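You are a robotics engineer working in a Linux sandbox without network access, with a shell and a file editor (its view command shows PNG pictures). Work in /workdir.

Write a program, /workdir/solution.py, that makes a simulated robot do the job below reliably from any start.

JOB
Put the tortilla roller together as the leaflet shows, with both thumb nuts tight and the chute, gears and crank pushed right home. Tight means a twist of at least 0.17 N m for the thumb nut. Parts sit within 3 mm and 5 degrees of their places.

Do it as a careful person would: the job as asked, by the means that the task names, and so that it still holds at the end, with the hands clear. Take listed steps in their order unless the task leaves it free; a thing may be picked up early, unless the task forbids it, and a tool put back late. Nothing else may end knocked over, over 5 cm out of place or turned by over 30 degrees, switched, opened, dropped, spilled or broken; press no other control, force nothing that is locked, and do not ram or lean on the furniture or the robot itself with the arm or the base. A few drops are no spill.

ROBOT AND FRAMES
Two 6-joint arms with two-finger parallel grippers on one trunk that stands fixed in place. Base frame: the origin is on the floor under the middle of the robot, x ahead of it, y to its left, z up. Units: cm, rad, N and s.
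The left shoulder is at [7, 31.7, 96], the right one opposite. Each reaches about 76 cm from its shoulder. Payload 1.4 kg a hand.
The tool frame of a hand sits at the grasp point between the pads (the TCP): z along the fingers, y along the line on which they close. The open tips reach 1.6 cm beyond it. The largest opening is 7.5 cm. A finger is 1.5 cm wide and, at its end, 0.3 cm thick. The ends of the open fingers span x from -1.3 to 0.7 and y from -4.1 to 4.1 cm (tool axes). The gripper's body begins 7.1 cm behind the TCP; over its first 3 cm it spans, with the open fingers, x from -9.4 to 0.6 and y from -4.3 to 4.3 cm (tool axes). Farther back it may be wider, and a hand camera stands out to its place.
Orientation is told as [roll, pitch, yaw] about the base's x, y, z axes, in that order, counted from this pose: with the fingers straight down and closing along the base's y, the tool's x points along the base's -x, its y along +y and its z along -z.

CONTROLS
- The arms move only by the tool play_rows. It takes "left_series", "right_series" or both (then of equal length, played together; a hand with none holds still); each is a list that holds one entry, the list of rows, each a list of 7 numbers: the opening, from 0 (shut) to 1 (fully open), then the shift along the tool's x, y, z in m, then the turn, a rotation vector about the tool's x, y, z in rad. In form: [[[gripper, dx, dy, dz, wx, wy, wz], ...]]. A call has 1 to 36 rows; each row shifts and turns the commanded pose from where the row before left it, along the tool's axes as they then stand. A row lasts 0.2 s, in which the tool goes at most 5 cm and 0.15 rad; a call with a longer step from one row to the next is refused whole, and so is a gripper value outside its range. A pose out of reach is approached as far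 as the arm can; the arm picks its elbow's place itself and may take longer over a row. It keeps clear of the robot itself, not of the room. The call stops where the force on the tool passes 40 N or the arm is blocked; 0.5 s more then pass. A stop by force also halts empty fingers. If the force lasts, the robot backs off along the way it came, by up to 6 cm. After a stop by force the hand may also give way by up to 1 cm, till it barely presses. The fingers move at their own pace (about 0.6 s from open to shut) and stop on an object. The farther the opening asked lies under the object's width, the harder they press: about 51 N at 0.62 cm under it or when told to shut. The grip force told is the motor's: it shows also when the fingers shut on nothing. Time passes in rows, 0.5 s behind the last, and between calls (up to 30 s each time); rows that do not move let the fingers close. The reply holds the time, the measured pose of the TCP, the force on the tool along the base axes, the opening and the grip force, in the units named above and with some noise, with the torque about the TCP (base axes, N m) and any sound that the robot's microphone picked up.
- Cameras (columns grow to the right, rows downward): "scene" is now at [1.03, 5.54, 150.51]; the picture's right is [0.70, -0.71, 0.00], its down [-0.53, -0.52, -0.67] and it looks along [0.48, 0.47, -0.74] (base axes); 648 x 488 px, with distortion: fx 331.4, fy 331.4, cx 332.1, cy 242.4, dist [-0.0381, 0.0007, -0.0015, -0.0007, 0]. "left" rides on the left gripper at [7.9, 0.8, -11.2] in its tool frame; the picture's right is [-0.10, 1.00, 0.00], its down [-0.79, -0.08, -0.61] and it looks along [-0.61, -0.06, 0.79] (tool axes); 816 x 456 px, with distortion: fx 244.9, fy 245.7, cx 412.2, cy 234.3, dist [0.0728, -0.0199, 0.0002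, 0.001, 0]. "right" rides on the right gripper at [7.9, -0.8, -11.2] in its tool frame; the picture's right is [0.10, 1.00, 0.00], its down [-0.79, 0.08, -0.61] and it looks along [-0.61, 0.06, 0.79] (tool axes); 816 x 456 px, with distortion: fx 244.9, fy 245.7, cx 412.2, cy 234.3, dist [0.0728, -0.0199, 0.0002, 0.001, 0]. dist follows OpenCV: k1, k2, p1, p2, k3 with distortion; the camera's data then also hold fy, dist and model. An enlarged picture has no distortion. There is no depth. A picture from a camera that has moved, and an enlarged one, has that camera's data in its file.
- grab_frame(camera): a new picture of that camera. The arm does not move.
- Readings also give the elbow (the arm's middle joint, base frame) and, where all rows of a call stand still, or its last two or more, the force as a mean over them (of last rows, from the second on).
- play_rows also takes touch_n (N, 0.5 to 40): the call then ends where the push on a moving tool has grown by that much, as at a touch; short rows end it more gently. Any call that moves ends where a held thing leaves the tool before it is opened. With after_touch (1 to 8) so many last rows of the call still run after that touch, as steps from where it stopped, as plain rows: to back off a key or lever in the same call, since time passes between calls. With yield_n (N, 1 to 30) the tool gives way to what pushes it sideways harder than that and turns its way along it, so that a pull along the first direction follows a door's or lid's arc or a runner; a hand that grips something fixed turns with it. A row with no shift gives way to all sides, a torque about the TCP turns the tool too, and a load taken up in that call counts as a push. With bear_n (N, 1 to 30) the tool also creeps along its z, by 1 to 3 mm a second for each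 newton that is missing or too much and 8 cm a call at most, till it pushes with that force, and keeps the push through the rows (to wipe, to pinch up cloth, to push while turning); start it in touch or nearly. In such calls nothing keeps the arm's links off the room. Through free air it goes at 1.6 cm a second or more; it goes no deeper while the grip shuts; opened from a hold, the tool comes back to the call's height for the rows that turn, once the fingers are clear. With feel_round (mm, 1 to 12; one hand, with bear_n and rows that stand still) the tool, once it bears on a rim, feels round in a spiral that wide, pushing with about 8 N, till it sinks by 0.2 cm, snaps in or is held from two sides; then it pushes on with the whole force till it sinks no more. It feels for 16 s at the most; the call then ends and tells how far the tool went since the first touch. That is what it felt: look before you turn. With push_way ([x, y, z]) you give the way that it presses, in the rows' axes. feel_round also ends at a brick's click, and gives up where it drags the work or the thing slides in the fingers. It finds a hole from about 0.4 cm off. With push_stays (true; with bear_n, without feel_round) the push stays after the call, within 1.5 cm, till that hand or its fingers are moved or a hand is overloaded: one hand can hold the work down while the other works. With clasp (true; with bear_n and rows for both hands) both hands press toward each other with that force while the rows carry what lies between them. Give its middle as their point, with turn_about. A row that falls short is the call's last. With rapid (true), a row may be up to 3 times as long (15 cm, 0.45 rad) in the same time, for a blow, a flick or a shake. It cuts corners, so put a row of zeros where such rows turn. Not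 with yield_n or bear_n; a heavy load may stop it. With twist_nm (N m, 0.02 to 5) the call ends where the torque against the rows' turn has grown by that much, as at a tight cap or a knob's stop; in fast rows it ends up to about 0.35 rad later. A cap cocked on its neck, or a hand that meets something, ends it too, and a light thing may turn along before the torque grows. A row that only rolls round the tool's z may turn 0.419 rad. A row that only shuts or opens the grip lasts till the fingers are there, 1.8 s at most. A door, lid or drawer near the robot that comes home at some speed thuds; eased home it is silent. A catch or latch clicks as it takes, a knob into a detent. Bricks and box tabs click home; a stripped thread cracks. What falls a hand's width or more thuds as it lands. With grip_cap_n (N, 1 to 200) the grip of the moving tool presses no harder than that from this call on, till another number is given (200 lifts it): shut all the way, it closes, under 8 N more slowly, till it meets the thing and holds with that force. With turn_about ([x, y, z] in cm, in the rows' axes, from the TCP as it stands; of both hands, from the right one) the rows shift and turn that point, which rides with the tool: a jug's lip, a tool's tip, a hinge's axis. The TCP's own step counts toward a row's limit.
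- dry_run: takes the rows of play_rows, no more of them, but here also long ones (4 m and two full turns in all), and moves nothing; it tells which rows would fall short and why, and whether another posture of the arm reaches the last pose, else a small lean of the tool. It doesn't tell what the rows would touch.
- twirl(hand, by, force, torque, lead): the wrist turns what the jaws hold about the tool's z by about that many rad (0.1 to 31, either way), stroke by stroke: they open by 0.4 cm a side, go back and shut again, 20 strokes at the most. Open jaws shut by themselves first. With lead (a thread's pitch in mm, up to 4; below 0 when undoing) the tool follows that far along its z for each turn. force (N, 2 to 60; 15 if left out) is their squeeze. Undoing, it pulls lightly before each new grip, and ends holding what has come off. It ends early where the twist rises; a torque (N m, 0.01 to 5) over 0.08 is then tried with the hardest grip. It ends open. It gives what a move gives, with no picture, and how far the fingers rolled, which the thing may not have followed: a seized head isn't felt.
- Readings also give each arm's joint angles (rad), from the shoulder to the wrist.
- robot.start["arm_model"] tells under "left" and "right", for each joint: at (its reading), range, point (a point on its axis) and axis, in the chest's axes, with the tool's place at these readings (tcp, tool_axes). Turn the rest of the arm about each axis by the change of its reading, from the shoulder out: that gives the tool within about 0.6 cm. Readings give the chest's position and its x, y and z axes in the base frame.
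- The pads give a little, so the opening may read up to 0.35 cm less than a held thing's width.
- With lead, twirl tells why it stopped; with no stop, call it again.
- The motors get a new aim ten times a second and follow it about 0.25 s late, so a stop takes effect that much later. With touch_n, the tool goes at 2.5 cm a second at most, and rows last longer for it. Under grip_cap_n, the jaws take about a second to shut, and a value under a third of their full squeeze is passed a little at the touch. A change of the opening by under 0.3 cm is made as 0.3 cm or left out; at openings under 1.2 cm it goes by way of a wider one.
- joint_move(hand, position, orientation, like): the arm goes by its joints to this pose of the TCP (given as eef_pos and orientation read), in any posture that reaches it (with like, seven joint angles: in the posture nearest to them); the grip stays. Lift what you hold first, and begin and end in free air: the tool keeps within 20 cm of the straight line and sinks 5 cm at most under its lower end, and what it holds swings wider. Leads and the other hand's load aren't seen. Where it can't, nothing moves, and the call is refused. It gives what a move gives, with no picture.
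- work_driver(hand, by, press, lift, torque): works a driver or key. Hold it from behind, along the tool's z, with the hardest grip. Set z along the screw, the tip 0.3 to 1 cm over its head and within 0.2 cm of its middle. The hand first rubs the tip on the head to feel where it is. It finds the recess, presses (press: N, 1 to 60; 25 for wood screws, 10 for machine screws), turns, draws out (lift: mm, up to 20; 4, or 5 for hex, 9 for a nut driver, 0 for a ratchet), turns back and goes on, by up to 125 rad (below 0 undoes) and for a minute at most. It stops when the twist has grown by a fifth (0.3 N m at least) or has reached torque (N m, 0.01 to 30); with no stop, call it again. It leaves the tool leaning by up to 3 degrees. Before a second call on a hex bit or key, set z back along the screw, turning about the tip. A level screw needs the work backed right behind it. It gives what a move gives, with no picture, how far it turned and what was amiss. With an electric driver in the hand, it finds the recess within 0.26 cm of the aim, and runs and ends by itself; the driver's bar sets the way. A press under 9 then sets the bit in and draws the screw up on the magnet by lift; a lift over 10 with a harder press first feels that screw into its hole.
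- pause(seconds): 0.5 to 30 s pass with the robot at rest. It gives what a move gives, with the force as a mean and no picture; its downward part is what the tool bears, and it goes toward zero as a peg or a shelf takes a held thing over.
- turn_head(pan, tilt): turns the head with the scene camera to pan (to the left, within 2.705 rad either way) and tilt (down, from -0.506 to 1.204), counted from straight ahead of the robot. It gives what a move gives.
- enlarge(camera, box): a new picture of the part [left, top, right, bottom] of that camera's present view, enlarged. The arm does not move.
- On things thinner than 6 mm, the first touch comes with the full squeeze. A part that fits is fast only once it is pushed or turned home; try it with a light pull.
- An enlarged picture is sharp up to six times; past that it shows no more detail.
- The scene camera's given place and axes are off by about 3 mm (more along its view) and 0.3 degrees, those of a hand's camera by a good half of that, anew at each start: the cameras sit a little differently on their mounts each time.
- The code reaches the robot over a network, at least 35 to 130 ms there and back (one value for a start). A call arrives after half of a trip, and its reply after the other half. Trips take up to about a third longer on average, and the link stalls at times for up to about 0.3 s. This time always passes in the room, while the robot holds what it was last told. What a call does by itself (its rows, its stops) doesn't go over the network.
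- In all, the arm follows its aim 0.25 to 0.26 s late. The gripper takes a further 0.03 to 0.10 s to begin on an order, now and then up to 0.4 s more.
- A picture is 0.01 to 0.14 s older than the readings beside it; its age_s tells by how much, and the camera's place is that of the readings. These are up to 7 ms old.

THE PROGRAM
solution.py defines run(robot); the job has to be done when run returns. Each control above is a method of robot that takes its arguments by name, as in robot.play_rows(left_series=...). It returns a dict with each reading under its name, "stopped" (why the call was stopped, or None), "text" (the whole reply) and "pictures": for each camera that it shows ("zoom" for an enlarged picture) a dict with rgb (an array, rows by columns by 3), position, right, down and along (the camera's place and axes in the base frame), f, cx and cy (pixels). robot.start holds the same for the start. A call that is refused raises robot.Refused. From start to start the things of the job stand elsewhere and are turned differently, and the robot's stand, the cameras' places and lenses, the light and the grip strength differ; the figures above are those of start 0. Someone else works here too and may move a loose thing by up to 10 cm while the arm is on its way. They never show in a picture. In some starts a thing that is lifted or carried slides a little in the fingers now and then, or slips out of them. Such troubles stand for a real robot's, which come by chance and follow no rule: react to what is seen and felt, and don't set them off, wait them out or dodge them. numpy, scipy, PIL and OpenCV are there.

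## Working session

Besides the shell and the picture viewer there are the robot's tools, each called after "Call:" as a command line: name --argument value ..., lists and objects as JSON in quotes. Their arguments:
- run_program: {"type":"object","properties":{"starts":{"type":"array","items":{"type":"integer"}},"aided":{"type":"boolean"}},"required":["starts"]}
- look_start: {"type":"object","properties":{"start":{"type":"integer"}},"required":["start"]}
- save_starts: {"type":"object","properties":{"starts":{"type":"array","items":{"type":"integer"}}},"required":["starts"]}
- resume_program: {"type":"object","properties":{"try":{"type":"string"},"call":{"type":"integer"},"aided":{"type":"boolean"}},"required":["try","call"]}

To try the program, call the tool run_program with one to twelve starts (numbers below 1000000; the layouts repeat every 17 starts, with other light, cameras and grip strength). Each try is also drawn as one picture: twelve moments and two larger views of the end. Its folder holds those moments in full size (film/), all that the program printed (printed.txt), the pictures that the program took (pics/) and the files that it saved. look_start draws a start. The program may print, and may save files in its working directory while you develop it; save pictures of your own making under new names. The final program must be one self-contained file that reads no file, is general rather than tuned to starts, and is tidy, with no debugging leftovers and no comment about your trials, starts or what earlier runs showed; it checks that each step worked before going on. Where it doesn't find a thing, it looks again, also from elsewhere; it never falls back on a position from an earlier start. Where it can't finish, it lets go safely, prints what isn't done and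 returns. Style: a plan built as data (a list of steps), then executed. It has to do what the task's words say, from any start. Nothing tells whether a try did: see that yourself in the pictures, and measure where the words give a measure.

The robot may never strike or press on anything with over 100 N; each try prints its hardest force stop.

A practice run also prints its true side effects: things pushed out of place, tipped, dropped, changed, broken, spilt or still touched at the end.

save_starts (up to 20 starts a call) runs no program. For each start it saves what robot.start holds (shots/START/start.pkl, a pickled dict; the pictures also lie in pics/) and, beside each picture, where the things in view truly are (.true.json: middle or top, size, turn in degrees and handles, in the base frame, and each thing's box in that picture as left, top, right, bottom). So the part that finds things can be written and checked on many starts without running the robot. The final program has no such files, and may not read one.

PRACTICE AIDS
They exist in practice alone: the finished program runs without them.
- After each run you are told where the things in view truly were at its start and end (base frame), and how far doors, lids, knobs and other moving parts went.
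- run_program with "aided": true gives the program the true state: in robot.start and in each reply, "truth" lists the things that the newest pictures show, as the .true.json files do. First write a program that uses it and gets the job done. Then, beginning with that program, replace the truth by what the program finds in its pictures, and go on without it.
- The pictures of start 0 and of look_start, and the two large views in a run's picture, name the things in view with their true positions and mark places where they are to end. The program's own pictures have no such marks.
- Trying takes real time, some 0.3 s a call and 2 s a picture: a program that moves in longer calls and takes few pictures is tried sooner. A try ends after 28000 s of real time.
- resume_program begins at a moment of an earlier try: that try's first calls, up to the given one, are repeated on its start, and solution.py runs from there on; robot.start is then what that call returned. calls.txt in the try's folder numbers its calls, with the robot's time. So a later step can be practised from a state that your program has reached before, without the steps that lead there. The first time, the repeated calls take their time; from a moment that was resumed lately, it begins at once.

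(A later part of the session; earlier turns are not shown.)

```bash
cd /workdir; cat src/e_arm.py src/f_room.py
```

```text
# ---------------------------------------------------------------- the arms

SIDES = {'left': 1, 'right': -1}
WIDEST = 7.5
UPPER_ARM, FOREARM, FOREARM_BEND, WRIST_LINK = 26.405, 25.22, 0.2397, 7.4
WRIST_TO_TCP = np.array([4.44, 0, 16.62])
JOINT_AXES = (2, 1, 1, 1, 0, 2)
JOINT_STEPS = ((2, 0, 0), (0, 0, UPPER_ARM), (-FOREARM * np.sin(FOREARM_BEND), 0, FOREARM * np.cos(FOREARM_BEND)),
               (0, 0, WRIST_LINK), (0, 0, 0), WRIST_TO_TCP)
LOWEST = np.array([-2.5, -1.536, FOREARM_BEND + 0.2, -1.536, -1.536, -2.059])
HIGHEST = np.array([2.5, 2.059, 3.054, 1.536, 1.536, 2.059])
JOINT_LEVERS = np.array([45, 45, 35, 22, 17, 12])
LINK_BALLS = ([(2, (0, 0, 0), 5.5), (3, (0, 0, 0), 5.2), (4, (0, 0, 0), 4.0), (4, (-5.5, 0, 0), 4.6)]
              + [(2, np.multiply(JOINT_STEPS[2], share), 4.8) for share in (0.25, 0.5, 0.75)])
LINK_RADII = np.array([ball[2] for ball in LINK_BALLS])


def links(side, angles):
    """The poses of the six links and of the tool, for a stack of joint angles."""
    angles = np.asarray(angles, float)
    M, poses = shift(6, 30 * side, 96), []
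    for k, axis in enumerate(JOINT_AXES):
        a, b = (axis + 1) % 3, (axis + 2) % 3
        joint = np.tile(np.eye(4), angles.shape[:-1] + (1, 1))
        joint[..., a, a] = joint[..., b, b] = np.cos(angles[..., k])
        joint[..., b, a], joint[..., a, b] = np.sin(angles[..., k]), -np.sin(angles[..., k])
        poses.append(M @ joint)
        M = poses[-1] @ shift(*JOINT_STEPS[k])
    return poses + [M]


def angles_for(side, poses):
    """The joint angles for a stack of tool poses; out of reach, the elbow comes out straight."""
    R = poses[..., :3, :3]
    wrist = poses[..., :3, 3] - R @ WRIST_TO_TCP - [6, 30 * side, 96]
    swing = np.arctan2(wrist[..., 1], wrist[..., 0])
    cos, sin = np.cos(swing)[..., None], np.sin(swing)[..., None]
    outward, across = cos * R[..., 0, :] + sin * R[..., 1, :], cos * R[..., 1, :] - sin * R[..., 0, :]
    pitch = np.arctan2(outward[..., 2], R[..., 2, 2]) % (2 * np.pi)
    reach = np.hypot(wrist[..., 0], wrist[..., 1]) - 2 - WRIST_LINK * np.sin(pitch)
    height = wrist[..., 2] - WRIST_LINK * np.cos(pitch)
    fold = np.arccos(np.clip((reach ** 2 + height ** 2 - UPPER_ARM ** 2 - FOREARM ** 2) / (2 * UPPER_ARM * FOREARM), -1, 1))
    shoulder = np.arctan2(reach, height) - np.arctan2(FOREARM * np.sin(fold), UPPER_ARM + FOREARM * np.cos(fold))
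    return np.stack([swing, shoulder, fold + FOREARM_BEND, pitch - shoulder - fold - FOREARM_BEND,
                     np.arcsin(np.clip(-across[..., 2], -1, 1)), np.arctan2(across[..., 0], across[..., 1])], -1)


def eased(count):
    """Shares of a way, from its first step to its end, that start and stop gently."""
    pace = np.minimum(np.minimum(np.arange(1, count + 1), np.arange(count, 0, -1)), 3)
    return np.cumsum(pace) / pace.sum()


def zoom_box(view, points, least):
    pixels = view.project(points)
    low, high = np.clip(pixels.min(0), 0, view.size), np.clip(pixels.max(0), 0, view.size)
    half = view.size / 2 * np.clip(((high - low) / view.size).max(), least, 1)
    middle = np.clip((low + high) / 2, half, view.size - half)
    return [int(round(v)) for v in (*(middle - half), *(middle + half))]


class Link:
    """The robot's controls, and its newest readings."""

    def __init__(self, robot):
        self.robot, self.readings = robot, dict(robot.start)

    def call(self, control, **arguments):
        reply = getattr(self.robot, control)(**arguments)
        self.readings.update(reply)
        return reply


class Arm:
    """One arm, steered by where its hand truly is. The errors of its readings are learnt from its camera's views
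    of the frame: those of its stand, of its joints' zeros, their sag, and their play, which moving renews."""

    STAND, ZEROS, SAG, PLAY, WOBBLE = slice(0, 6), slice(6, 12), slice(12, 14), slice(14, 20), slice(20, 26)
    SIZES = np.array([0.3, 0.3, 0.2, 0.003, 0.003, 0.005, 0.015, 0.035, 0.035, 0.035, 0.035, 0.05, 0.008, 0.008]
                     + [0.0015, 0.003, 0.003, 0.004, 0.006, 0.008] + [0.03] * 3 + [0.001] * 3)
    BACKLASH = 0.0021
    TRAIL = np.array([0.001, 0.0028, 0.0035, 0.004, 0.0036, 0.003])

    def __init__(self, link, name):
        self.link, self.name, self.side = link, name, SIDES[name]
        self.errors, self.spread = np.zeros(len(self.SIZES)), np.diag(self.SIZES ** 2)
        self.lens = View(link.robot.start['pictures'][name])
        self.mount = inverse(self.reading) @ self.lens.pose
        self.asked, self.lag, self.ways = self.opening, 0.0, np.zeros(6)
        self.home, self.calibrated = self.angles, False

    def told(self, what):
        return self.link.readings[f'{self.name}_{what}']

    @property
    def reading(self):
        return rigid(Rotation.from_euler('xyz', self.told('orientation')).as_matrix() * [-1, 1, -1], self.told('eef_pos'))

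    @property
    def opening(self):
        return self.told('opening')

    @property
    def force(self):
        return np.array(self.told('wrist_force'), float)

    @property
    def pose(self):
        return self.true_pose(self.reading, self.errors)

    @property
    def angles(self):
        return angles_for(self.side, self.pose)

    def true_pose(self, reading, errors):
        angles = angles_for(self.side, reading)
        upper, lower = np.sin(angles[1]), np.sin(angles[1] + angles[2] - FOREARM_BEND)
        angles = angles + errors[self.ZEROS] + errors[self.PLAY]
        angles[:3] += [self.lag, *errors[self.SAG] * [upper + lower - 1.5, lower - 1]]
        return nudge(errors[self.STAND], (50, 0, TABLE)) @ links(self.side, angles)[-1] @ nudge(errors[self.WOBBLE])

    def reading_for(self, pose):
        reading = pose
        for _ in range(4):
            reading = reading @ inverse(self.true_pose(reading, self.errors)) @ pose
        return reading

    def slack(self, angles):
        """How far the joints stay from their limits."""
        read = angles - self.errors[self.ZEROS]
        return np.minimum(read - LOWEST, HIGHEST - read).min(-1)

    def balls(self, angles, opening):
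        """Centres and radii of the balls that fill the hand and the forearm, for a stack of joint angles."""
        poses = links(self.side, angles)
        hand = HAND[:, :3] + np.multiply.outer(np.multiply.outer(opening, HAND[:, 4] / 2), Y)
        hand = hand @ np.swapaxes(poses[-1][..., :3, :3], -1, -2) + poses[-1][..., None, :3, 3]
        rest = np.stack([poses[k][..., :3, :] @ np.append(point, 1) for k, point, _ in LINK_BALLS], -2)
        return np.concatenate([hand, rest], -2), np.concatenate([HAND[:, 3], LINK_RADII])

    def silhouette(self, angles, opening):
        """The same balls with those of the upper arm, for one set of joint angles."""
        centres, radii = self.balls(angles, opening)
        upper_arm = np.linspace(*(M[:3, 3] for M in links(self.side, angles)[1:3]), 6)
        return np.vstack([centres, upper_arm]), np.append(radii, np.full(6, 5.0))

    def solids(self):
        centres, radii = self.balls(self.angles, self.opening)
        hand = [box((-9.5, -6.5, -15), (0.7, 6.5, FINGER_END), self.pose), box((0, -2.5, -14.5), (10.5, 2.5, -10), self.pose)]
        return hand + [rod(r, -r, r, at=shift(*c)) for c, r in zip(centres[len(HAND):], radii[len(HAND):])]

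    # ---- seeing

    def look(self, points, least=0.17):
        camera = self.pose @ self.mount
        self.lens.pose = camera
        picture = self.link.call('enlarge', camera=self.name, box=zoom_box(self.lens, points, least))['pictures']['zoom']
        return View(picture, camera, [(hand_shape(self.opening), self.pose)])

    def check_mount(self):
        """Finds how the camera sits, from the fingers that it sees."""
        fingers = hand_shape(self.opening, with_body=False)
        view = self.look(moved(self.pose, corners((-3, -5.5, -5), (1, 5.5, 3))))
        view.pose, view.blocked_by = self.mount, []
        fit = Fit(fingers, np.eye(4), [view], leeway(np.eye(4), 0.18, 0.003))
        if fit.match > 0.4:
            self.mount = inverse(fit.pose) @ self.mount

    def camera_rates(self, errors, pivot):
        """How the camera's pose changes, as a twist about the pivot, with each error."""
        reading = self.reading
        back = inverse(self.true_pose(reading, errors))
        changes = [self.true_pose(reading, errors + step) @ back for step in np.diag(self.SIZES) * 0.01]
        return np.array([np.concatenate([moved(M, pivot) - pivot, turn_of(M)]) for M in changes]).T / (self.SIZES * 0.01)

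    def doubt(self, pivot):
        rates = self.camera_rates(self.errors, pivot)
        return np.linalg.cholesky(rates @ self.spread @ rates.T)

    def learn(self, pose, spread, pivot):
        """Takes in a measured pose of the tool, whose own errors are twists about the pivot."""
        errors = self.errors
        for _ in range(3):
            rates = self.camera_rates(errors, pivot)
            M = pose @ inverse(self.true_pose(self.reading, errors))
            miss = np.concatenate([moved(M, pivot) - pivot, turn_of(M)]) + rates @ (errors - self.errors)
            gain = self.spread @ rates.T @ np.linalg.inv(rates @ self.spread @ rates.T + spread)
            errors = self.errors + gain @ miss
        self.errors, self.spread = errors, self.spread - gain @ rates @ self.spread
        self.spread = (self.spread + self.spread.T) / 2

    def forget(self, travel):
        keep = np.ones(len(self.SIZES))
        keep[self.PLAY] = np.exp(-travel / 0.3 - travel.max() / 1.5)
        keep[self.WOBBLE] = 0.7 * np.exp(-travel.max() / 0.1)
        self.errors = self.errors * keep
        self.spread = self.spread * np.outer(keep, keep) + np.diag((1 - keep ** 2) * self.SIZES ** 2)

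    # ---- moving

    def play(self, poses, openings=None, **options):
        """Plays one row for each of these true poses, leading each joint by as much as it trails.
        Returns why it stopped early, if it did."""
        openings = [self.asked] * len(poses) if openings is None else openings
        angles = angles_for(self.side, np.array([self.pose, *poses]))
        self.forget(np.abs(np.diff(angles, axis=0)).sum(0))
        targets, rows, first_ways = [self.reading], [], self.ways
        for pose, step in zip(poses, np.diff(angles, axis=0)):
            self.ways = np.sign(step) + (self.ways - np.sign(step)) * np.exp(-np.abs(step) / 0.005)
            if abs(step[0]) > 0.0008:
                self.lag = -self.BACKLASH * np.sign(step[0])
            aim = angles_for(self.side, self.reading_for(pose))
            targets.append(links(self.side, aim + self.TRAIL * (self.ways - first_ways))[-1])
        for start, end, opening in zip(targets, targets[1:], openings):
            step = inverse(start) @ end
            count = int(max(norm(step[:3, 3]) / 4.9, norm(turn_of(step)) / 0.147)) + 1
            for k in range(count):
                part = inverse(between(start, end, k / count)) @ between(start, end, (k + 1) / count)
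                rows.append([float(np.clip(opening / WIDEST, 0, 1)), *map(float, part[:3, 3] / 100), *map(float, turn_of(part))])
        for first in range(0, len(rows), 36):
            self.asked = rows[first:first + 36][-1][0] * WIDEST
            stopped = self.link.call('play_rows', **{self.name + '_series': [rows[first:first + 36]]}, **options)['stopped']
            if stopped:
                return stopped
        overshoot = angles_for(self.side, self.reading)[0] - aim[0]
        if overshoot * self.lag > 0:
            self.lag = np.clip(self.lag - overshoot / 2, -self.BACKLASH, self.BACKLASH)
        return None

    def line(self, start, end, pace):
        twist = gap(start, end)
        count = int(np.ceil(max(norm(twist[:3]) / pace, norm(twist[3:]) / min(pace / 15, 0.12), 0.1)))
        return [between(start, end, share) for share in eased(count + 2 * (count > 2))]

    def glide(self, target, pace=1.0, **options):
        """Goes straight to the target, by `pace` cm a row."""
        return self.play(self.line(self.pose, target, pace), **options)

    def home_in(self, target, within=0.07, tries=3, **options):
        """Goes to the target and makes up for what the joints' friction holds back."""
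        for _ in range(tries):
            miss = gap(self.pose, target)
            if norm(miss[:3]) < within and norm(miss[3:]) < within / 6:
                break
            stopped = self.glide(target, **options)
            if stopped:
                return stopped
        return None

    def follow(self, corners_, pace=3.5):
        """Goes through these joint angles."""
        fine = np.concatenate([np.linspace(a, b, 40) for a, b in zip(corners_, corners_[1:])])
        tools = links(self.side, fine)[-1]
        shifts = np.linalg.norm(np.diff(tools[:, :3, 3], axis=0), axis=1) / pace
        turns = np.linalg.norm(np.diff(tools[:, :3, :3], axis=0), axis=(1, 2)) / np.sqrt(2) / 0.13
        marks = np.append(0, np.cumsum(np.maximum(shifts, turns) + 1e-9))
        steps = eased(int(marks[-1]) + 3) * marks[-1]
        return self.play(links(self.side, np.stack([np.interp(steps, marks, column) for column in fine.T], 1))[-1])

    def bear(self, way, force, rows=6, **options):
        """Creeps along the way till the tool pushes with this force."""
        step = np.diff(angles_for(self.side, np.array([self.pose, shift(*way) @ self.pose])), axis=0)[0]
        self.forget(np.abs(step))
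        self.ways, self.lag = np.tanh(step / 0.005), -self.BACKLASH * np.tanh(step[0] / 0.005)
        return self.link.call('play_rows', **{self.name + '_series': [[[self.asked / WIDEST] + [0.0] * 6] * rows]}, bear_n=force,
                              push_way=[float(v) for v in way @ self.pose[:3, :3]], **options)['stopped']

    def grip(self, opening, **options):
        self.asked = float(np.clip(opening, 0, WIDEST))
        rows = [[self.asked / WIDEST] + [0.0] * 6] * 2
        self.link.call('play_rows', **{self.name + '_series': [rows]}, **options)


class Head:
    """The scene camera, turned toward the work."""

    def __init__(self, link):
        self.link, self.correction = link, np.eye(4)
        self.lens = View(link.robot.start['pictures']['scene'])

    def face(self, point):
        way = point - self.lens.pose[:3, 3]
        self.link.call('turn_head', pan=float(np.arctan2(way[1], way[0])), tilt=float(min(np.arctan2(-way[2], norm(way[:2])), 1.2)))
        self.lens, self.correction = View(self.link.call('grab_frame', camera='scene')['pictures']['scene']), np.eye(4)

    def correct(self, motion):
        self.correction, self.lens.pose = motion @ self.correction, motion @ self.lens.pose

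    def look(self, points, least=0.17):
        picture = self.link.call('enlarge', camera='scene', box=zoom_box(self.lens, points, least))['pictures']['zoom']
        return View(picture, self.correction @ camera_pose(picture))


# ---------------------------------------------------------------- the room, and ways through it

class Trouble(Exception):
    """Something went otherwise than planned."""


class Part:
    def __init__(self, kind, pose=None):
        self.kind, self.pose, self.fitted = kind, pose, False

    @property
    def solids(self):
        return placed(self.kind.solids, self.pose)

    @property
    def centre(self):
        return moved(self.pose, self.kind.middle)

    def corners(self, border=0.0):
        return moved(self.pose, corners(self.kind.shape.low - border, self.kind.shape.high + border))


ROBOT_SOLIDS = [box((-20, -41, 0), (16, 41, 89)), rod(8, 89, 160, (-1, 0))]
WORKTOP = [box((-60, -26, -5), (60, 60, -0.3)), box((-80, -80, -74), (-49, 60, 120)), box((54, -60, -74), (90, 60, 18))]
BACKDROP = [box((-32, 0, 0), (32, 20, 32), shift(0, 14, 0) @ turn(X, -20 * DEG))]


class Room:
    """Where the frame, the parts and the arms are."""

    def __init__(self, link):
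        self.link, self.head, self.arms = link, Head(link), [Arm(link, name) for name in SIDES]
        self.frame, self.board, self.leaflet = None, Part(BOARD), Part(LEAFLET)
        self.parts = [self.leaflet, self.board]

    def ground(self, point):
        on_board = self.board.pose is not None and (np.abs(moved(inverse(self.board.pose), point))[:2] < BOARD.shape.high[:2]).all()
        return TABLE + BOARD_TOP * on_board

    def obstacles(self, arm, without=(), more=()):
        solids = ROBOT_SOLIDS + list(more)
        if self.frame is not None:
            solids = solids + placed(WORKTOP + FRAME_SOLIDS + BACKDROP * (self.leaflet.pose is None), self.frame)
        solids = solids + [solid for part in self.parts if part.pose is not None and part not in without for solid in part.solids]
        return Obstacles(solids + [solid for other in self.arms if arm not in (None, other) for solid in other.solids()])

    def sights(self, without=()):
        return [(part.kind.shape, part.pose) for part in self.parts if part.pose is not None and part not in without]

    def arm_balls(self):
        balls = [arm.silhouette(arm.angles, arm.opening) for arm in self.arms]
        return np.vstack([centres for centres, _ in balls]), np.concatenate([radii for _, radii in balls]) + 0.25

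    def scene(self, points, without=(), least=0.17):
        """A scene picture of these points that knows what stands in the way."""
        view = self.head.look(points, least)
        view.blocked_by, view.balls = self.sights(without), self.arm_balls()
        return view


def clearance(arm, angles, opening, obstacles, load=None, far=2.0):
    """The least gap between the obstacles and the arm with its load (points in the tool's axes), for a stack of angles."""
    centres, radii = arm.balls(angles, opening)
    least = np.minimum(*((obstacles.distance(centres[..., some, :], far + radii[some].max()) - radii[some]).min(-1)
                         for some in (radii < 1.4, radii >= 1.4)))
    if load is not None:
        tools = links(arm.side, angles)[-1]
        points = load @ np.swapaxes(tools[..., :3, :3], -1, -2) + tools[..., None, :3, 3]
        least = np.minimum(least, obstacles.distance(points, far).min(-1))
    return least


def raised(arm, angles, up, back):
    """Joint angles with the hand higher and nearer, and leaning forward as far as the wrist needs it."""
    outward = np.array([np.cos(angles[0]), np.sin(angles[0]), 0])
    pose = shift(*(up * Z - back * outward)) @ links(arm.side, angles)[-1]
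    options = angles_for(arm.side, np.array([turn(np.cross(outward, Z), lean, pose[:3, 3]) @ pose for lean in np.arange(12) * 0.08]))
    return list(options[arm.slack(options) > 0.04][:1])


def route(arm, start, end, opening, obstacles, load=None, gap_wanted=1.8):
    """A short list of joint angles from start to end with free straight ways between them, or None."""
    ends = np.array([start, end])
    room_at_ends = np.minimum(clearance(arm, ends, opening, obstacles, load), gap_wanted)
    centres_at_ends = arm.balls(ends, opening)[0]

    def free(a, b):
        angles = np.linspace(a, b, int(norm((b - a) * JOINT_LEVERS) / 1.2) + 3)
        away = np.linalg.norm(arm.balls(angles, opening)[0][:, None, 0] - centres_at_ends[:, 0], axis=2)
        needed = np.minimum((room_at_ends - 0.1 - 0.3 * np.abs(room_at_ends) + 0.15 * away).min(1), gap_wanted)
        return (clearance(arm, angles, opening, obstacles, load) >= needed).all()

    nodes = [start, end]
    for angles in (start, end, (start + end) / 2):
        for up, back in ((2, 0), (5, 0), (9, 0), (14, 0), (20, 4), (2, 5), (8, 7), (14, 12), (24, 15)):
            nodes += raised(arm, angles, up, back)
    chance = np.random.default_rng(0)
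    for _ in range(3):
        nodes = nodes[:2] + [q for q in nodes[2:] if arm.slack(q) > 0.04 and free(q, q)]
        lengths = np.linalg.norm((np.array(nodes)[:, None] - np.array(nodes)) * JOINT_LEVERS, axis=2) + 3
        proven = np.zeros(lengths.shape, bool)
        for _ in range(150):
            before = dijkstra(lengths, indices=1, return_predecessors=True)[1]
            if before[0] < 0:
                break
            way = [0]
            while way[-1] != 1:
                way.append(before[way[-1]])
            for a, b in zip(way, way[1:]):
                if not proven[a, b] and not free(nodes[a], nodes[b]):
                    lengths[a, b] = lengths[b, a] = np.inf
                    break
                proven[a, b] = proven[b, a] = True
            else:
                return [nodes[k] for k in way]
        nodes += [q + chance.normal(size=6) * [0.25, 0.2, 0.25, 0.3, 0.4, 0.6] for q in nodes[:30]]
    return None
```

```bash
cd /workdir; cat src/g_plan.py src/i_hands.py
```

```text
# ---------------------------------------------------------------- choosing an arm and a hold

HOVER, REACH_IN, LET_GO = 4.0, 1.2, 0.7
DETOUR = 7
DOWNWARD = np.diag([-1.0, 1, -1])
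RESTING_SPOTS = [(x, y) for x in range(-36, 37, 6) for y in (-19, -15, -9, -2, 5)]


class Entry:
    """A way to put a part in or down: its poses from where it hovers to where it is let go, and its price."""

    def __init__(self, poses, cost=0.0, final=True):
        self.poses, self.cost, self.final = np.array(poses), cost, final


class Hold:
    """An arm's grip on a part; `same` is the turn, one that leaves the part as it is, for which the grip is told."""

    def __init__(self, arm, kind, same, which, cost):
        self.arm, self.same, self.cost = arm, kind.alike[same], cost
        self.grip, self.width, self.firm = kind.grips[which], kind.widths[which], kind.costs[which] < SLIGHT


def strain(arm, tools):
    """Joint angles for tool poses (moments last), and a price that rises near the joints' limits."""
    angles = angles_for(arm.side, tools)
    slack = arm.slack(angles).min(-1)
    return angles, np.where((slack > 0.05) & (tools[..., -1, 2, 2] < 0.1), 0.12 / np.maximum(slack, 0.05), np.inf)


def squeeze(gaps):
    return np.where(gaps > 0.04, 0.25 / (np.maximum(gaps, 0) + 0.12), np.inf)


def pick_costs(room, arm, part, pose, wanted=slice(None), roughly=False):
    """The price of each of the kind's grips (columns) on the part at this pose, for each of its like turns (rows)."""
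    kind = part.kind
    tools = (pose @ kind.alike)[:, None] @ kind.grips[wanted]
    if roughly:
        return strain(arm, tools[:, :, None])[1] + kind.costs[wanted]
    angles, costs = strain(arm, np.stack([tools, tools @ shift(z=-1.5), tools @ shift(z=-HOVER), shift(z=1.5) @ tools], 2))
    reached = np.isfinite(costs)
    if reached.any():
        floor = box((-15, -15, -2), (15, 15, 0), shift(*pose[:2, 3], moved(pose, kind.skin)[:, 2].min()))
        openings = np.broadcast_to(kind.widths[wanted], costs.shape)[reached, None] + REACH_IN
        obstacles = room.obstacles(None, [part], placed(kind.solids, pose) + [floor])
        costs[reached] += squeeze(clearance(arm, angles[reached][:, :3], openings, obstacles).min(1))
    return costs + kind.costs[wanted]


def entry_costs(room, arm, part, entry, turns, grips_, widths, roughly=False):
    """The price of the entry for each grip (columns), with the part turned in each of these ways (rows)."""
    tools = np.moveaxis((entry.poses[:, None] @ turns)[:, :, None] @ grips_, 0, 2)
    leaving = tools[:, :, -1:] @ np.array([shift(z=z) for z in (0, -1.5, -3)])
    angles, costs = strain(arm, np.concatenate([tools, leaving], 2))
    openings = np.broadcast_to(widths[:, None] + LET_GO * (np.arange(angles.shape[2]) >= len(entry.poses)), angles.shape[:3])
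    if np.isfinite(costs).any() and not roughly:
        obstacles = room.obstacles(None, [part])
        for moments, weight in ((slice(-3, -2), 1), (slice(None), 0.5)):
            left = np.isfinite(costs)
            if left.any():
                costs[left] += weight * squeeze(clearance(arm, angles[left][:, moments], openings[left][:, moments], obstacles).min(1))
    return costs + entry.cost


class Planner:
    """Finds the cheapest way to bring a part to one of its entries: at once, or by way of a free place on the table."""

    def __init__(self, room, part, entries):
        self.room, self.part, self.kind, self.entries = room, part, part.kind, entries
        self.endings = {}
        self.firm = np.flatnonzero(self.kind.costs < SLIGHT)

    def ending(self, arm):
        """What the cheapest entry costs with each grip."""
        if arm not in self.endings:
            kind, costs = self.kind, np.full(len(self.kind.grips), np.inf)
            costs[self.firm] = np.min([entry_costs(self.room, arm, self.part, entry, kind.alike, kind.grips[self.firm], kind.widths[self.firm])
                                       for entry in self.entries], axis=(0, 1))
            self.endings[arm] = costs
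        return self.endings[arm]

    def onward(self, pose, roughly):
        """What it costs to bring the part in from this pose; if no grip does that, to bring it on at all."""
        costs = []
        for arm in self.room.arms:
            endings = np.minimum(self.ending(arm), 2 * DETOUR)[self.firm]
            costs.append((pick_costs(self.room, arm, self.part, pose, self.firm, roughly) + endings).min())
        return min(costs)

    def gaps(self, poses):
        """How far the part stays from all that stands on the table, at these poses."""
        points = self.kind.skin[::2] @ np.swapaxes(poses[..., :3, :3], -1, -2) + poses[..., None, :3, 3]
        points[..., 2] = np.maximum(points[..., 2], TABLE + 0.9)
        edge = moved(inverse(self.room.frame), points)[..., 1] - TABLE_LOW[1]
        return np.minimum(self.room.obstacles(None, [self.part]).distance(points, 1.2), edge).min(-1)

    def resting_places(self):
        """Entries that set the part down somewhere free."""
        rests = self.kind.rests[1:2] if self.kind is GEAR else self.kind.rests[:2 if self.kind is CRANK else 1]
        yaws = [0] if self.kind is NUT else np.arange(0, 90, 30) if self.kind is GEAR else np.arange(0, 360, 30)
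        poses = np.array([self.room.frame @ shift(x, y) @ turn(Z, yaw * DEG) @ rest for x, y in RESTING_SPOTS for yaw in yaws for rest in rests])
        return [Entry([shift(z=3) @ pose, pose], 0, False) for pose in poses[self.gaps(poses) > 1.1]]

    def shifts(self, pose):
        """Entries that move the part a little way, barely lifted."""
        centre, lift, steps = moved(pose, self.kind.middle), shift(z=0.5), np.arange(-15, 16, 3)
        drop = TABLE - moved(pose, self.kind.skin)[:, 2].min()
        ends = [shift(x, y, drop) @ turn(Z, yaw * DEG, centre) @ pose for x in steps for y in steps for yaw in (-40, -20, 0, 20, 40)]
        ends = np.array(ends)[self.gaps(np.array(ends)) > 0.8]
        ways = np.array([[lift @ between(pose, shift(z=max(-drop, 0)) @ end, share) for share in np.linspace(0, 1, 7)] + [end] for end in ends])
        ways = ways[self.gaps(ways[:, :-1]).min(1) > min(0.5, self.gaps(lift @ pose) - 0.1)] if len(ways) else ways
        return [Entry(way, 0.1 * norm(gap(pose, way[-1]) * [1, 1, 1, 10, 10, 10]), False) for way in ways]

    def best_detour(self, arm, entries, turns, grips_, widths, costs):
        """The cheapest of these entries for grips with these prices, counting what follows: (price, entry, turn, grip)."""
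        rough = [(entry_costs(self.room, arm, self.part, entry, turns, grips_, widths, True) + costs).min() for entry in entries]
        rough = [price + self.onward(entry.poses[-1], True) if np.isfinite(price) else price for price, entry in zip(rough, entries)]
        best = (np.inf, None, None, None)
        for k in np.argsort(rough)[:120]:
            if rough[k] + 2.5 >= best[0]:
                break
            prices = entry_costs(self.room, arm, self.part, entries[k], turns, grips_, widths) + costs
            if np.isfinite(prices.min()) and (price := prices.min() + self.onward(entries[k].poses[-1], False)) < best[0]:
                best = (price, entries[k], *np.unravel_index(prices.argmin(), prices.shape))
        return best

    def hold(self, arms, near=None):
        """The cheapest hold on the lying part, or None; with `near`, one that is turned much like this tool pose."""
        kind, pose, picks, holds = self.kind, self.part.pose, {}, []
        for arm in arms:
            picks[arm] = costs = pick_costs(self.room, arm, self.part, pose)
            if near is not None:
                costs += 8 * np.linalg.norm(((pose @ kind.alike)[:, None] @ kind.grips - near)[..., :3, :3], axis=(2, 3))
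            if np.isfinite(costs).any():
                costs = costs + self.ending(arm)
                holds.append(Hold(arm, kind, *np.unravel_index(costs.argmin(), costs.shape), costs.min()))
        for firm, arm in itertools.product((True, False), arms):
            costs = np.where((kind.costs < SLIGHT) == firm, picks[arm], np.inf)
            if costs.min() + DETOUR + 4 >= min((hold.cost for hold in holds), default=np.inf):
                continue
            some = np.argsort(costs, axis=None)[:min(np.isfinite(costs).sum(), 60)]
            same, which = np.unravel_index(some, costs.shape)
            entries, turns = (self.resting_places(), kind.alike) if firm else (self.shifts(pose), np.eye(4)[None])
            price, _, _, k = self.best_detour(arm, entries, turns, kind.alike[same] @ kind.grips[which], kind.widths[which], costs.flat[some])
            if k is not None:
                holds.append(Hold(arm, kind, same[k], which[k], price + DETOUR))
        return min((hold for hold in holds if np.isfinite(hold.cost)), key=lambda hold: hold.cost, default=None)

    def entry(self, carry, rest_first=False):
        """The cheapest entry for the part as it truly lies in the hand, or None."""
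        grip, width, turns = inverse(carry.held)[None], np.array([carry.width]), self.kind.alike
        price, entry, same = np.inf, None, None
        if carry.firm and not rest_first:
            prices = np.array([entry_costs(self.room, carry.arm, self.part, one, turns, grip, width)[:, 0] for one in self.entries])
            k, same = np.unravel_index(prices.argmin(), prices.shape)
            price, entry = prices.min(), self.entries[k]
        if price > DETOUR + 4:
            entries, some = (self.resting_places(), turns) if carry.firm else (self.shifts(carry.lay), np.eye(4)[None])
            detour = self.best_detour(carry.arm, entries, some, grip, width, 0)
            if detour[0] + DETOUR < price:
                price, entry, same, turns = detour[0], detour[1], detour[2], some
        return Entry(entry.poses @ turns[same], entry.cost, entry.final) if np.isfinite(price) else None


def viewpoints(room, arm, target, distances, gap_wanted):
    """Joint angles from which the hand's camera sees the target just past the fingers, and where the camera then is."""
    bearing = np.arctan2(target[1] - 30 * arm.side, target[0] - 6)
    turns = np.array([(bearing + swing, -lean, roll) for swing in np.arange(-3, 4) * 0.4 for lean in np.arange(0, 1.5, 0.2)
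                      for roll in np.arange(-4, 5) * 0.4])
    axes = Rotation.from_euler('ZYZ', turns).as_matrix() @ DOWNWARD
    tools = np.tile(np.eye(4), (len(distances), len(axes), 1, 1))
    tools[..., :3, :3] = axes
    for k, distance in enumerate(distances):
        tools[k, :, :3, 3] = target - axes @ (arm.mount[:3, 3] + distance * np.array([-0.33, 0, 0.944]))
    angles = angles_for(arm.side, tools.reshape(-1, 4, 4))
    angles = angles[arm.slack(angles) > 0.15]
    angles = angles[clearance(arm, angles, WIDEST, room.obstacles(arm), far=gap_wanted + 1) > gap_wanted] if len(angles) else angles
    return angles, (links(arm.side, angles)[-1] @ arm.mount)[:, :3, 3]


# ---------------------------------------------------------------- handling parts

FRAME_BOX = corners((-9, -8, 3), (9, 8, 14))
FIT_FLOOR = np.diag(np.array([0.012] * 3 + [0.0006] * 3) ** 2)


def travel(room, arm, end, part=None, held=None, pace=3.5):
    """Takes the arm round everything to these joint angles, with the part that it holds."""
    load = None if part is None else moved(held, part.kind.skin)
    way = route(arm, arm.angles, end, max(arm.opening, arm.asked), room.obstacles(arm, [part]), load)
    if way is None:
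        raise Trouble(f'the {arm.name} arm finds no free way')
    stopped = arm.follow(way, pace)
    if stopped:
        raise Trouble(f'the {arm.name} arm was stopped: {stopped}')


def park(room, arm):
    if norm(arm.angles - arm.home) > 0.1:
        travel(room, arm, arm.home)


def sight(room, arm, points=None, without=(), more=()):
    """Looks at the frame, and so learns where the hand truly is. Returns the view, or None if the frame isn't made out."""
    view = arm.look(moved(room.frame, FRAME_BOX) if points is None else points)
    view.blocked_by += room.sights(without) + list(more)
    pivot = moved(room.frame, (0, 0, 8))
    fit = Fit(FRAME, room.frame, [view], 1.5 * arm.doubt(pivot), pivot=pivot, most=1200)
    if fit.match < 0.5 or fit.count < 120:
        return None
    arm.learn(room.frame @ inverse(fit.pose) @ arm.pose, fit.spread + FIT_FLOOR, pivot)
    view.pose, view.blocked_by = arm.pose @ arm.mount, [(hand_shape(arm.opening), arm.pose)]
    return view


def tools_at(point, azimuths, leans, rolls, contact):
    """Tool poses that put the contact (tool axes) on the point, leaning from straight down toward each azimuth."""
    turns = np.array([(azimuth, -lean, roll) for azimuth in azimuths for lean in leans for roll in rolls])
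    tools = np.tile(np.eye(4), (len(turns), 1, 1))
    tools[:, :3, :3] = Rotation.from_euler('ZYZ', turns).as_matrix() @ DOWNWARD
    tools[:, :3, 3] = point - tools[:, :3, :3] @ contact
    return tools, turns


def calibrate(room, arm):
    """Shows the frame to the hand's camera in a few unlike postures."""
    arm.check_mount()
    seen = []
    for _ in range(7):
        options = viewpoints(room, arm, moved(room.frame, (0, 0, 7)), (32, 40) if not seen else (28, 34), 6 if not seen else 4)[0]
        if not len(options):
            return False
        price = np.linalg.norm((options - arm.angles) * JOINT_LEVERS, axis=1) / 60 + 0.1 / arm.slack(options)
        for angles in seen:
            price += 4 * np.exp(-np.linalg.norm((options - angles) * [2, 2, 2, 1.5, 1.5, 0.8], axis=1))
        travel(room, arm, options[np.argmin(price)])
        if sight(room, arm):
            seen.append(arm.angles)
        if len(seen) == 4:
            return True
    return False


def fit_lying(kind, pose, view, shifts, yaw, most=700):
    """Fits a part that lies on a level surface. A gear is fitted by its patch of colour first, then by its teeth."""
    def doubt(shifts, yaw):
        free = leeway(pose, shifts, (0.005, 0.005, yaw))
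        return free if kind.axle is None else np.column_stack([free, np.append(np.zeros(3), pose[:3, :3] @ kind.axle * 0.05)])

    if kind is not GEAR:
        return Fit(kind.shape, pose, [view], doubt(shifts, yaw), most=most)
    if shifts[0] > 0.2:
        patches = view.stencil('gold', 0.7 * view.focal[0] / moved(inverse(view.pose), pose[:3, 3])[2])
        pose = Fit(GEAR_BLANK, pose, [patches], leeway(pose, shifts, (0.005, 0.005, yaw)), most=280).pose
    narrow = doubt(np.minimum(shifts, 0.15), min(yaw, 0.05))
    return max((Fit(kind.shape, pose @ turn(X, phase * TOOTH), [view], narrow, most=most) for phase in (-1 / 3, 0, 1 / 3)),
               key=lambda fit: fit.match)


def refit(room, arm, part, shifts=(0.5, 0.5, 0.35), yaw=0.06):
    """Looks at a lying part from the hand and corrects its pose."""
    view = arm.look(part.corners(1.0 + shifts[0]))
    view.blocked_by += room.sights([part, room.board]) + [(FRAME, room.frame)]
    fit = fit_lying(part.kind, part.pose, view, shifts, yaw)
    if fit.match < 0.45 or fit.count < 60:
        raise Trouble(f'the {part.kind.name} is not where it was')
    part.pose = fit.pose


class Carry:
    """A part in a hand."""

    def __init__(self, room, part, hold):
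        self.room, self.part, self.arm, self.width = room, part, hold.arm, hold.width
        self.held = inverse(hold.grip)

    @property
    def pose(self):
        return self.arm.pose @ self.held

    def tool_for(self, pose):
        return pose @ inverse(self.held)

    def check_grip(self):
        if not self.width - 0.45 < self.arm.opening < self.width + 0.35 or self.arm.opening < 0.03:
            raise Trouble(f'the {self.part.kind.name} is not between the fingers')

    def inspect(self, view=None, slip=0.12):
        """Finds how the part lies in the hand."""
        self.check_grip()
        self.part.pose = self.pose
        view = view or self.arm.look(self.part.corners(1.0))
        view.blocked_by = view.blocked_by[:1] + self.room.sights([self.part]) + [(FRAME, self.room.frame)]
        tool = self.arm.pose
        for scale in (1, 4):
            doubt = leeway(tool, np.array([slip, 0.04, slip]) * scale, np.array([0.015, 0.04, 0.015]) * scale, tool)
            fit = Fit(self.part.kind.shape, self.pose, [view], doubt, pivot=moved(tool, (0, 0, 1)))
            if fit.match > 0.55:
                self.held, self.part.pose = inverse(tool) @ fit.pose, fit.pose
                return
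        raise Trouble(f'the {self.part.kind.name} has slipped')

    def bring(self, pose):
        travel(self.room, self.arm, angles_for(self.arm.side, self.tool_for(pose)), self.part, self.held, 2.5)
        self.check_grip()

    def watch(self):
        """Looks at the part with the scene camera, and so learns where the hand is."""
        view = self.room.scene(self.part.corners(1.0), [self.part])
        view.blocked_by.append((FRAME, self.room.frame))
        pivot = self.part.centre
        fit = Fit(self.part.kind.shape, self.pose, [view], 2 * self.arm.doubt(pivot), pivot=pivot)
        if fit.match < 0.55 or fit.count < 120:
            return False
        self.arm.learn(self.tool_for(fit.pose), fit.spread + 9 * FIT_FLOOR, pivot)
        return True

    def measure(self, focus=None):
        """Finds the part's pose from what the cameras see of it and of the frame."""
        self.part.pose = self.pose
        points = np.vstack([self.part.corners(0.5), moved(self.room.frame, FRAME_BOX) if focus is None else focus])
        view = sight(self.room, self.arm, points, [self.part], [(self.part.kind.shape, self.pose)])
        self.inspect(view)
        known = (self.part.kind.size > 12 and self.watch()) or view is not None
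        self.part.pose = self.pose
        return known

    def align(self, pose, within=0.08, focus=None):
        for _ in range(5):
            known = self.measure(focus)
            miss = gap(self.pose, pose)
            if known and norm(miss[:3]) < within and norm(miss[3:]) * max(self.part.kind.size, 6) < 3 * within:
                return
            self.arm.home_in(self.tool_for(pose), within * 0.8)

    def let_go(self, by=LET_GO):
        arm = self.arm
        self.part.pose = self.pose
        arm.grip(self.width + by)
        arm.glide(arm.pose @ shift(z=-3), 0.6)


def pick(room, part, choose):
    """Picks the part up with the hold that choose(arms, a price for each tool pose) gives."""
    hold = choose(room.arms, None)
    arm = hold.arm
    arm.asked = min(hold.width + 3, WIDEST)
    travel(room, arm, angles_for(arm.side, part.pose @ hold.grip @ shift(z=-HOVER)))
    refit(room, arm, part)
    hold = choose([arm], arm.pose @ shift(z=HOVER))
    arm.asked = hold.width + REACH_IN
    arm.glide(part.pose @ hold.grip @ shift(z=-2))
    refit(room, arm, part, (0.15, 0.15, 0.15), 0.02)
    target = part.pose @ hold.grip
    arm.home_in(target @ shift(z=-1.5), 0.1, 1)
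    arm.home_in(target, 0.08, 2, pace=0.5)
    arm.grip(0)
    carry = Carry(room, part, hold)
    carry.check_grip()
    arm.glide(shift(z=1.5) @ arm.pose, 0.5)
    carry.inspect(slip=0.2)
    return carry, hold.entry
```

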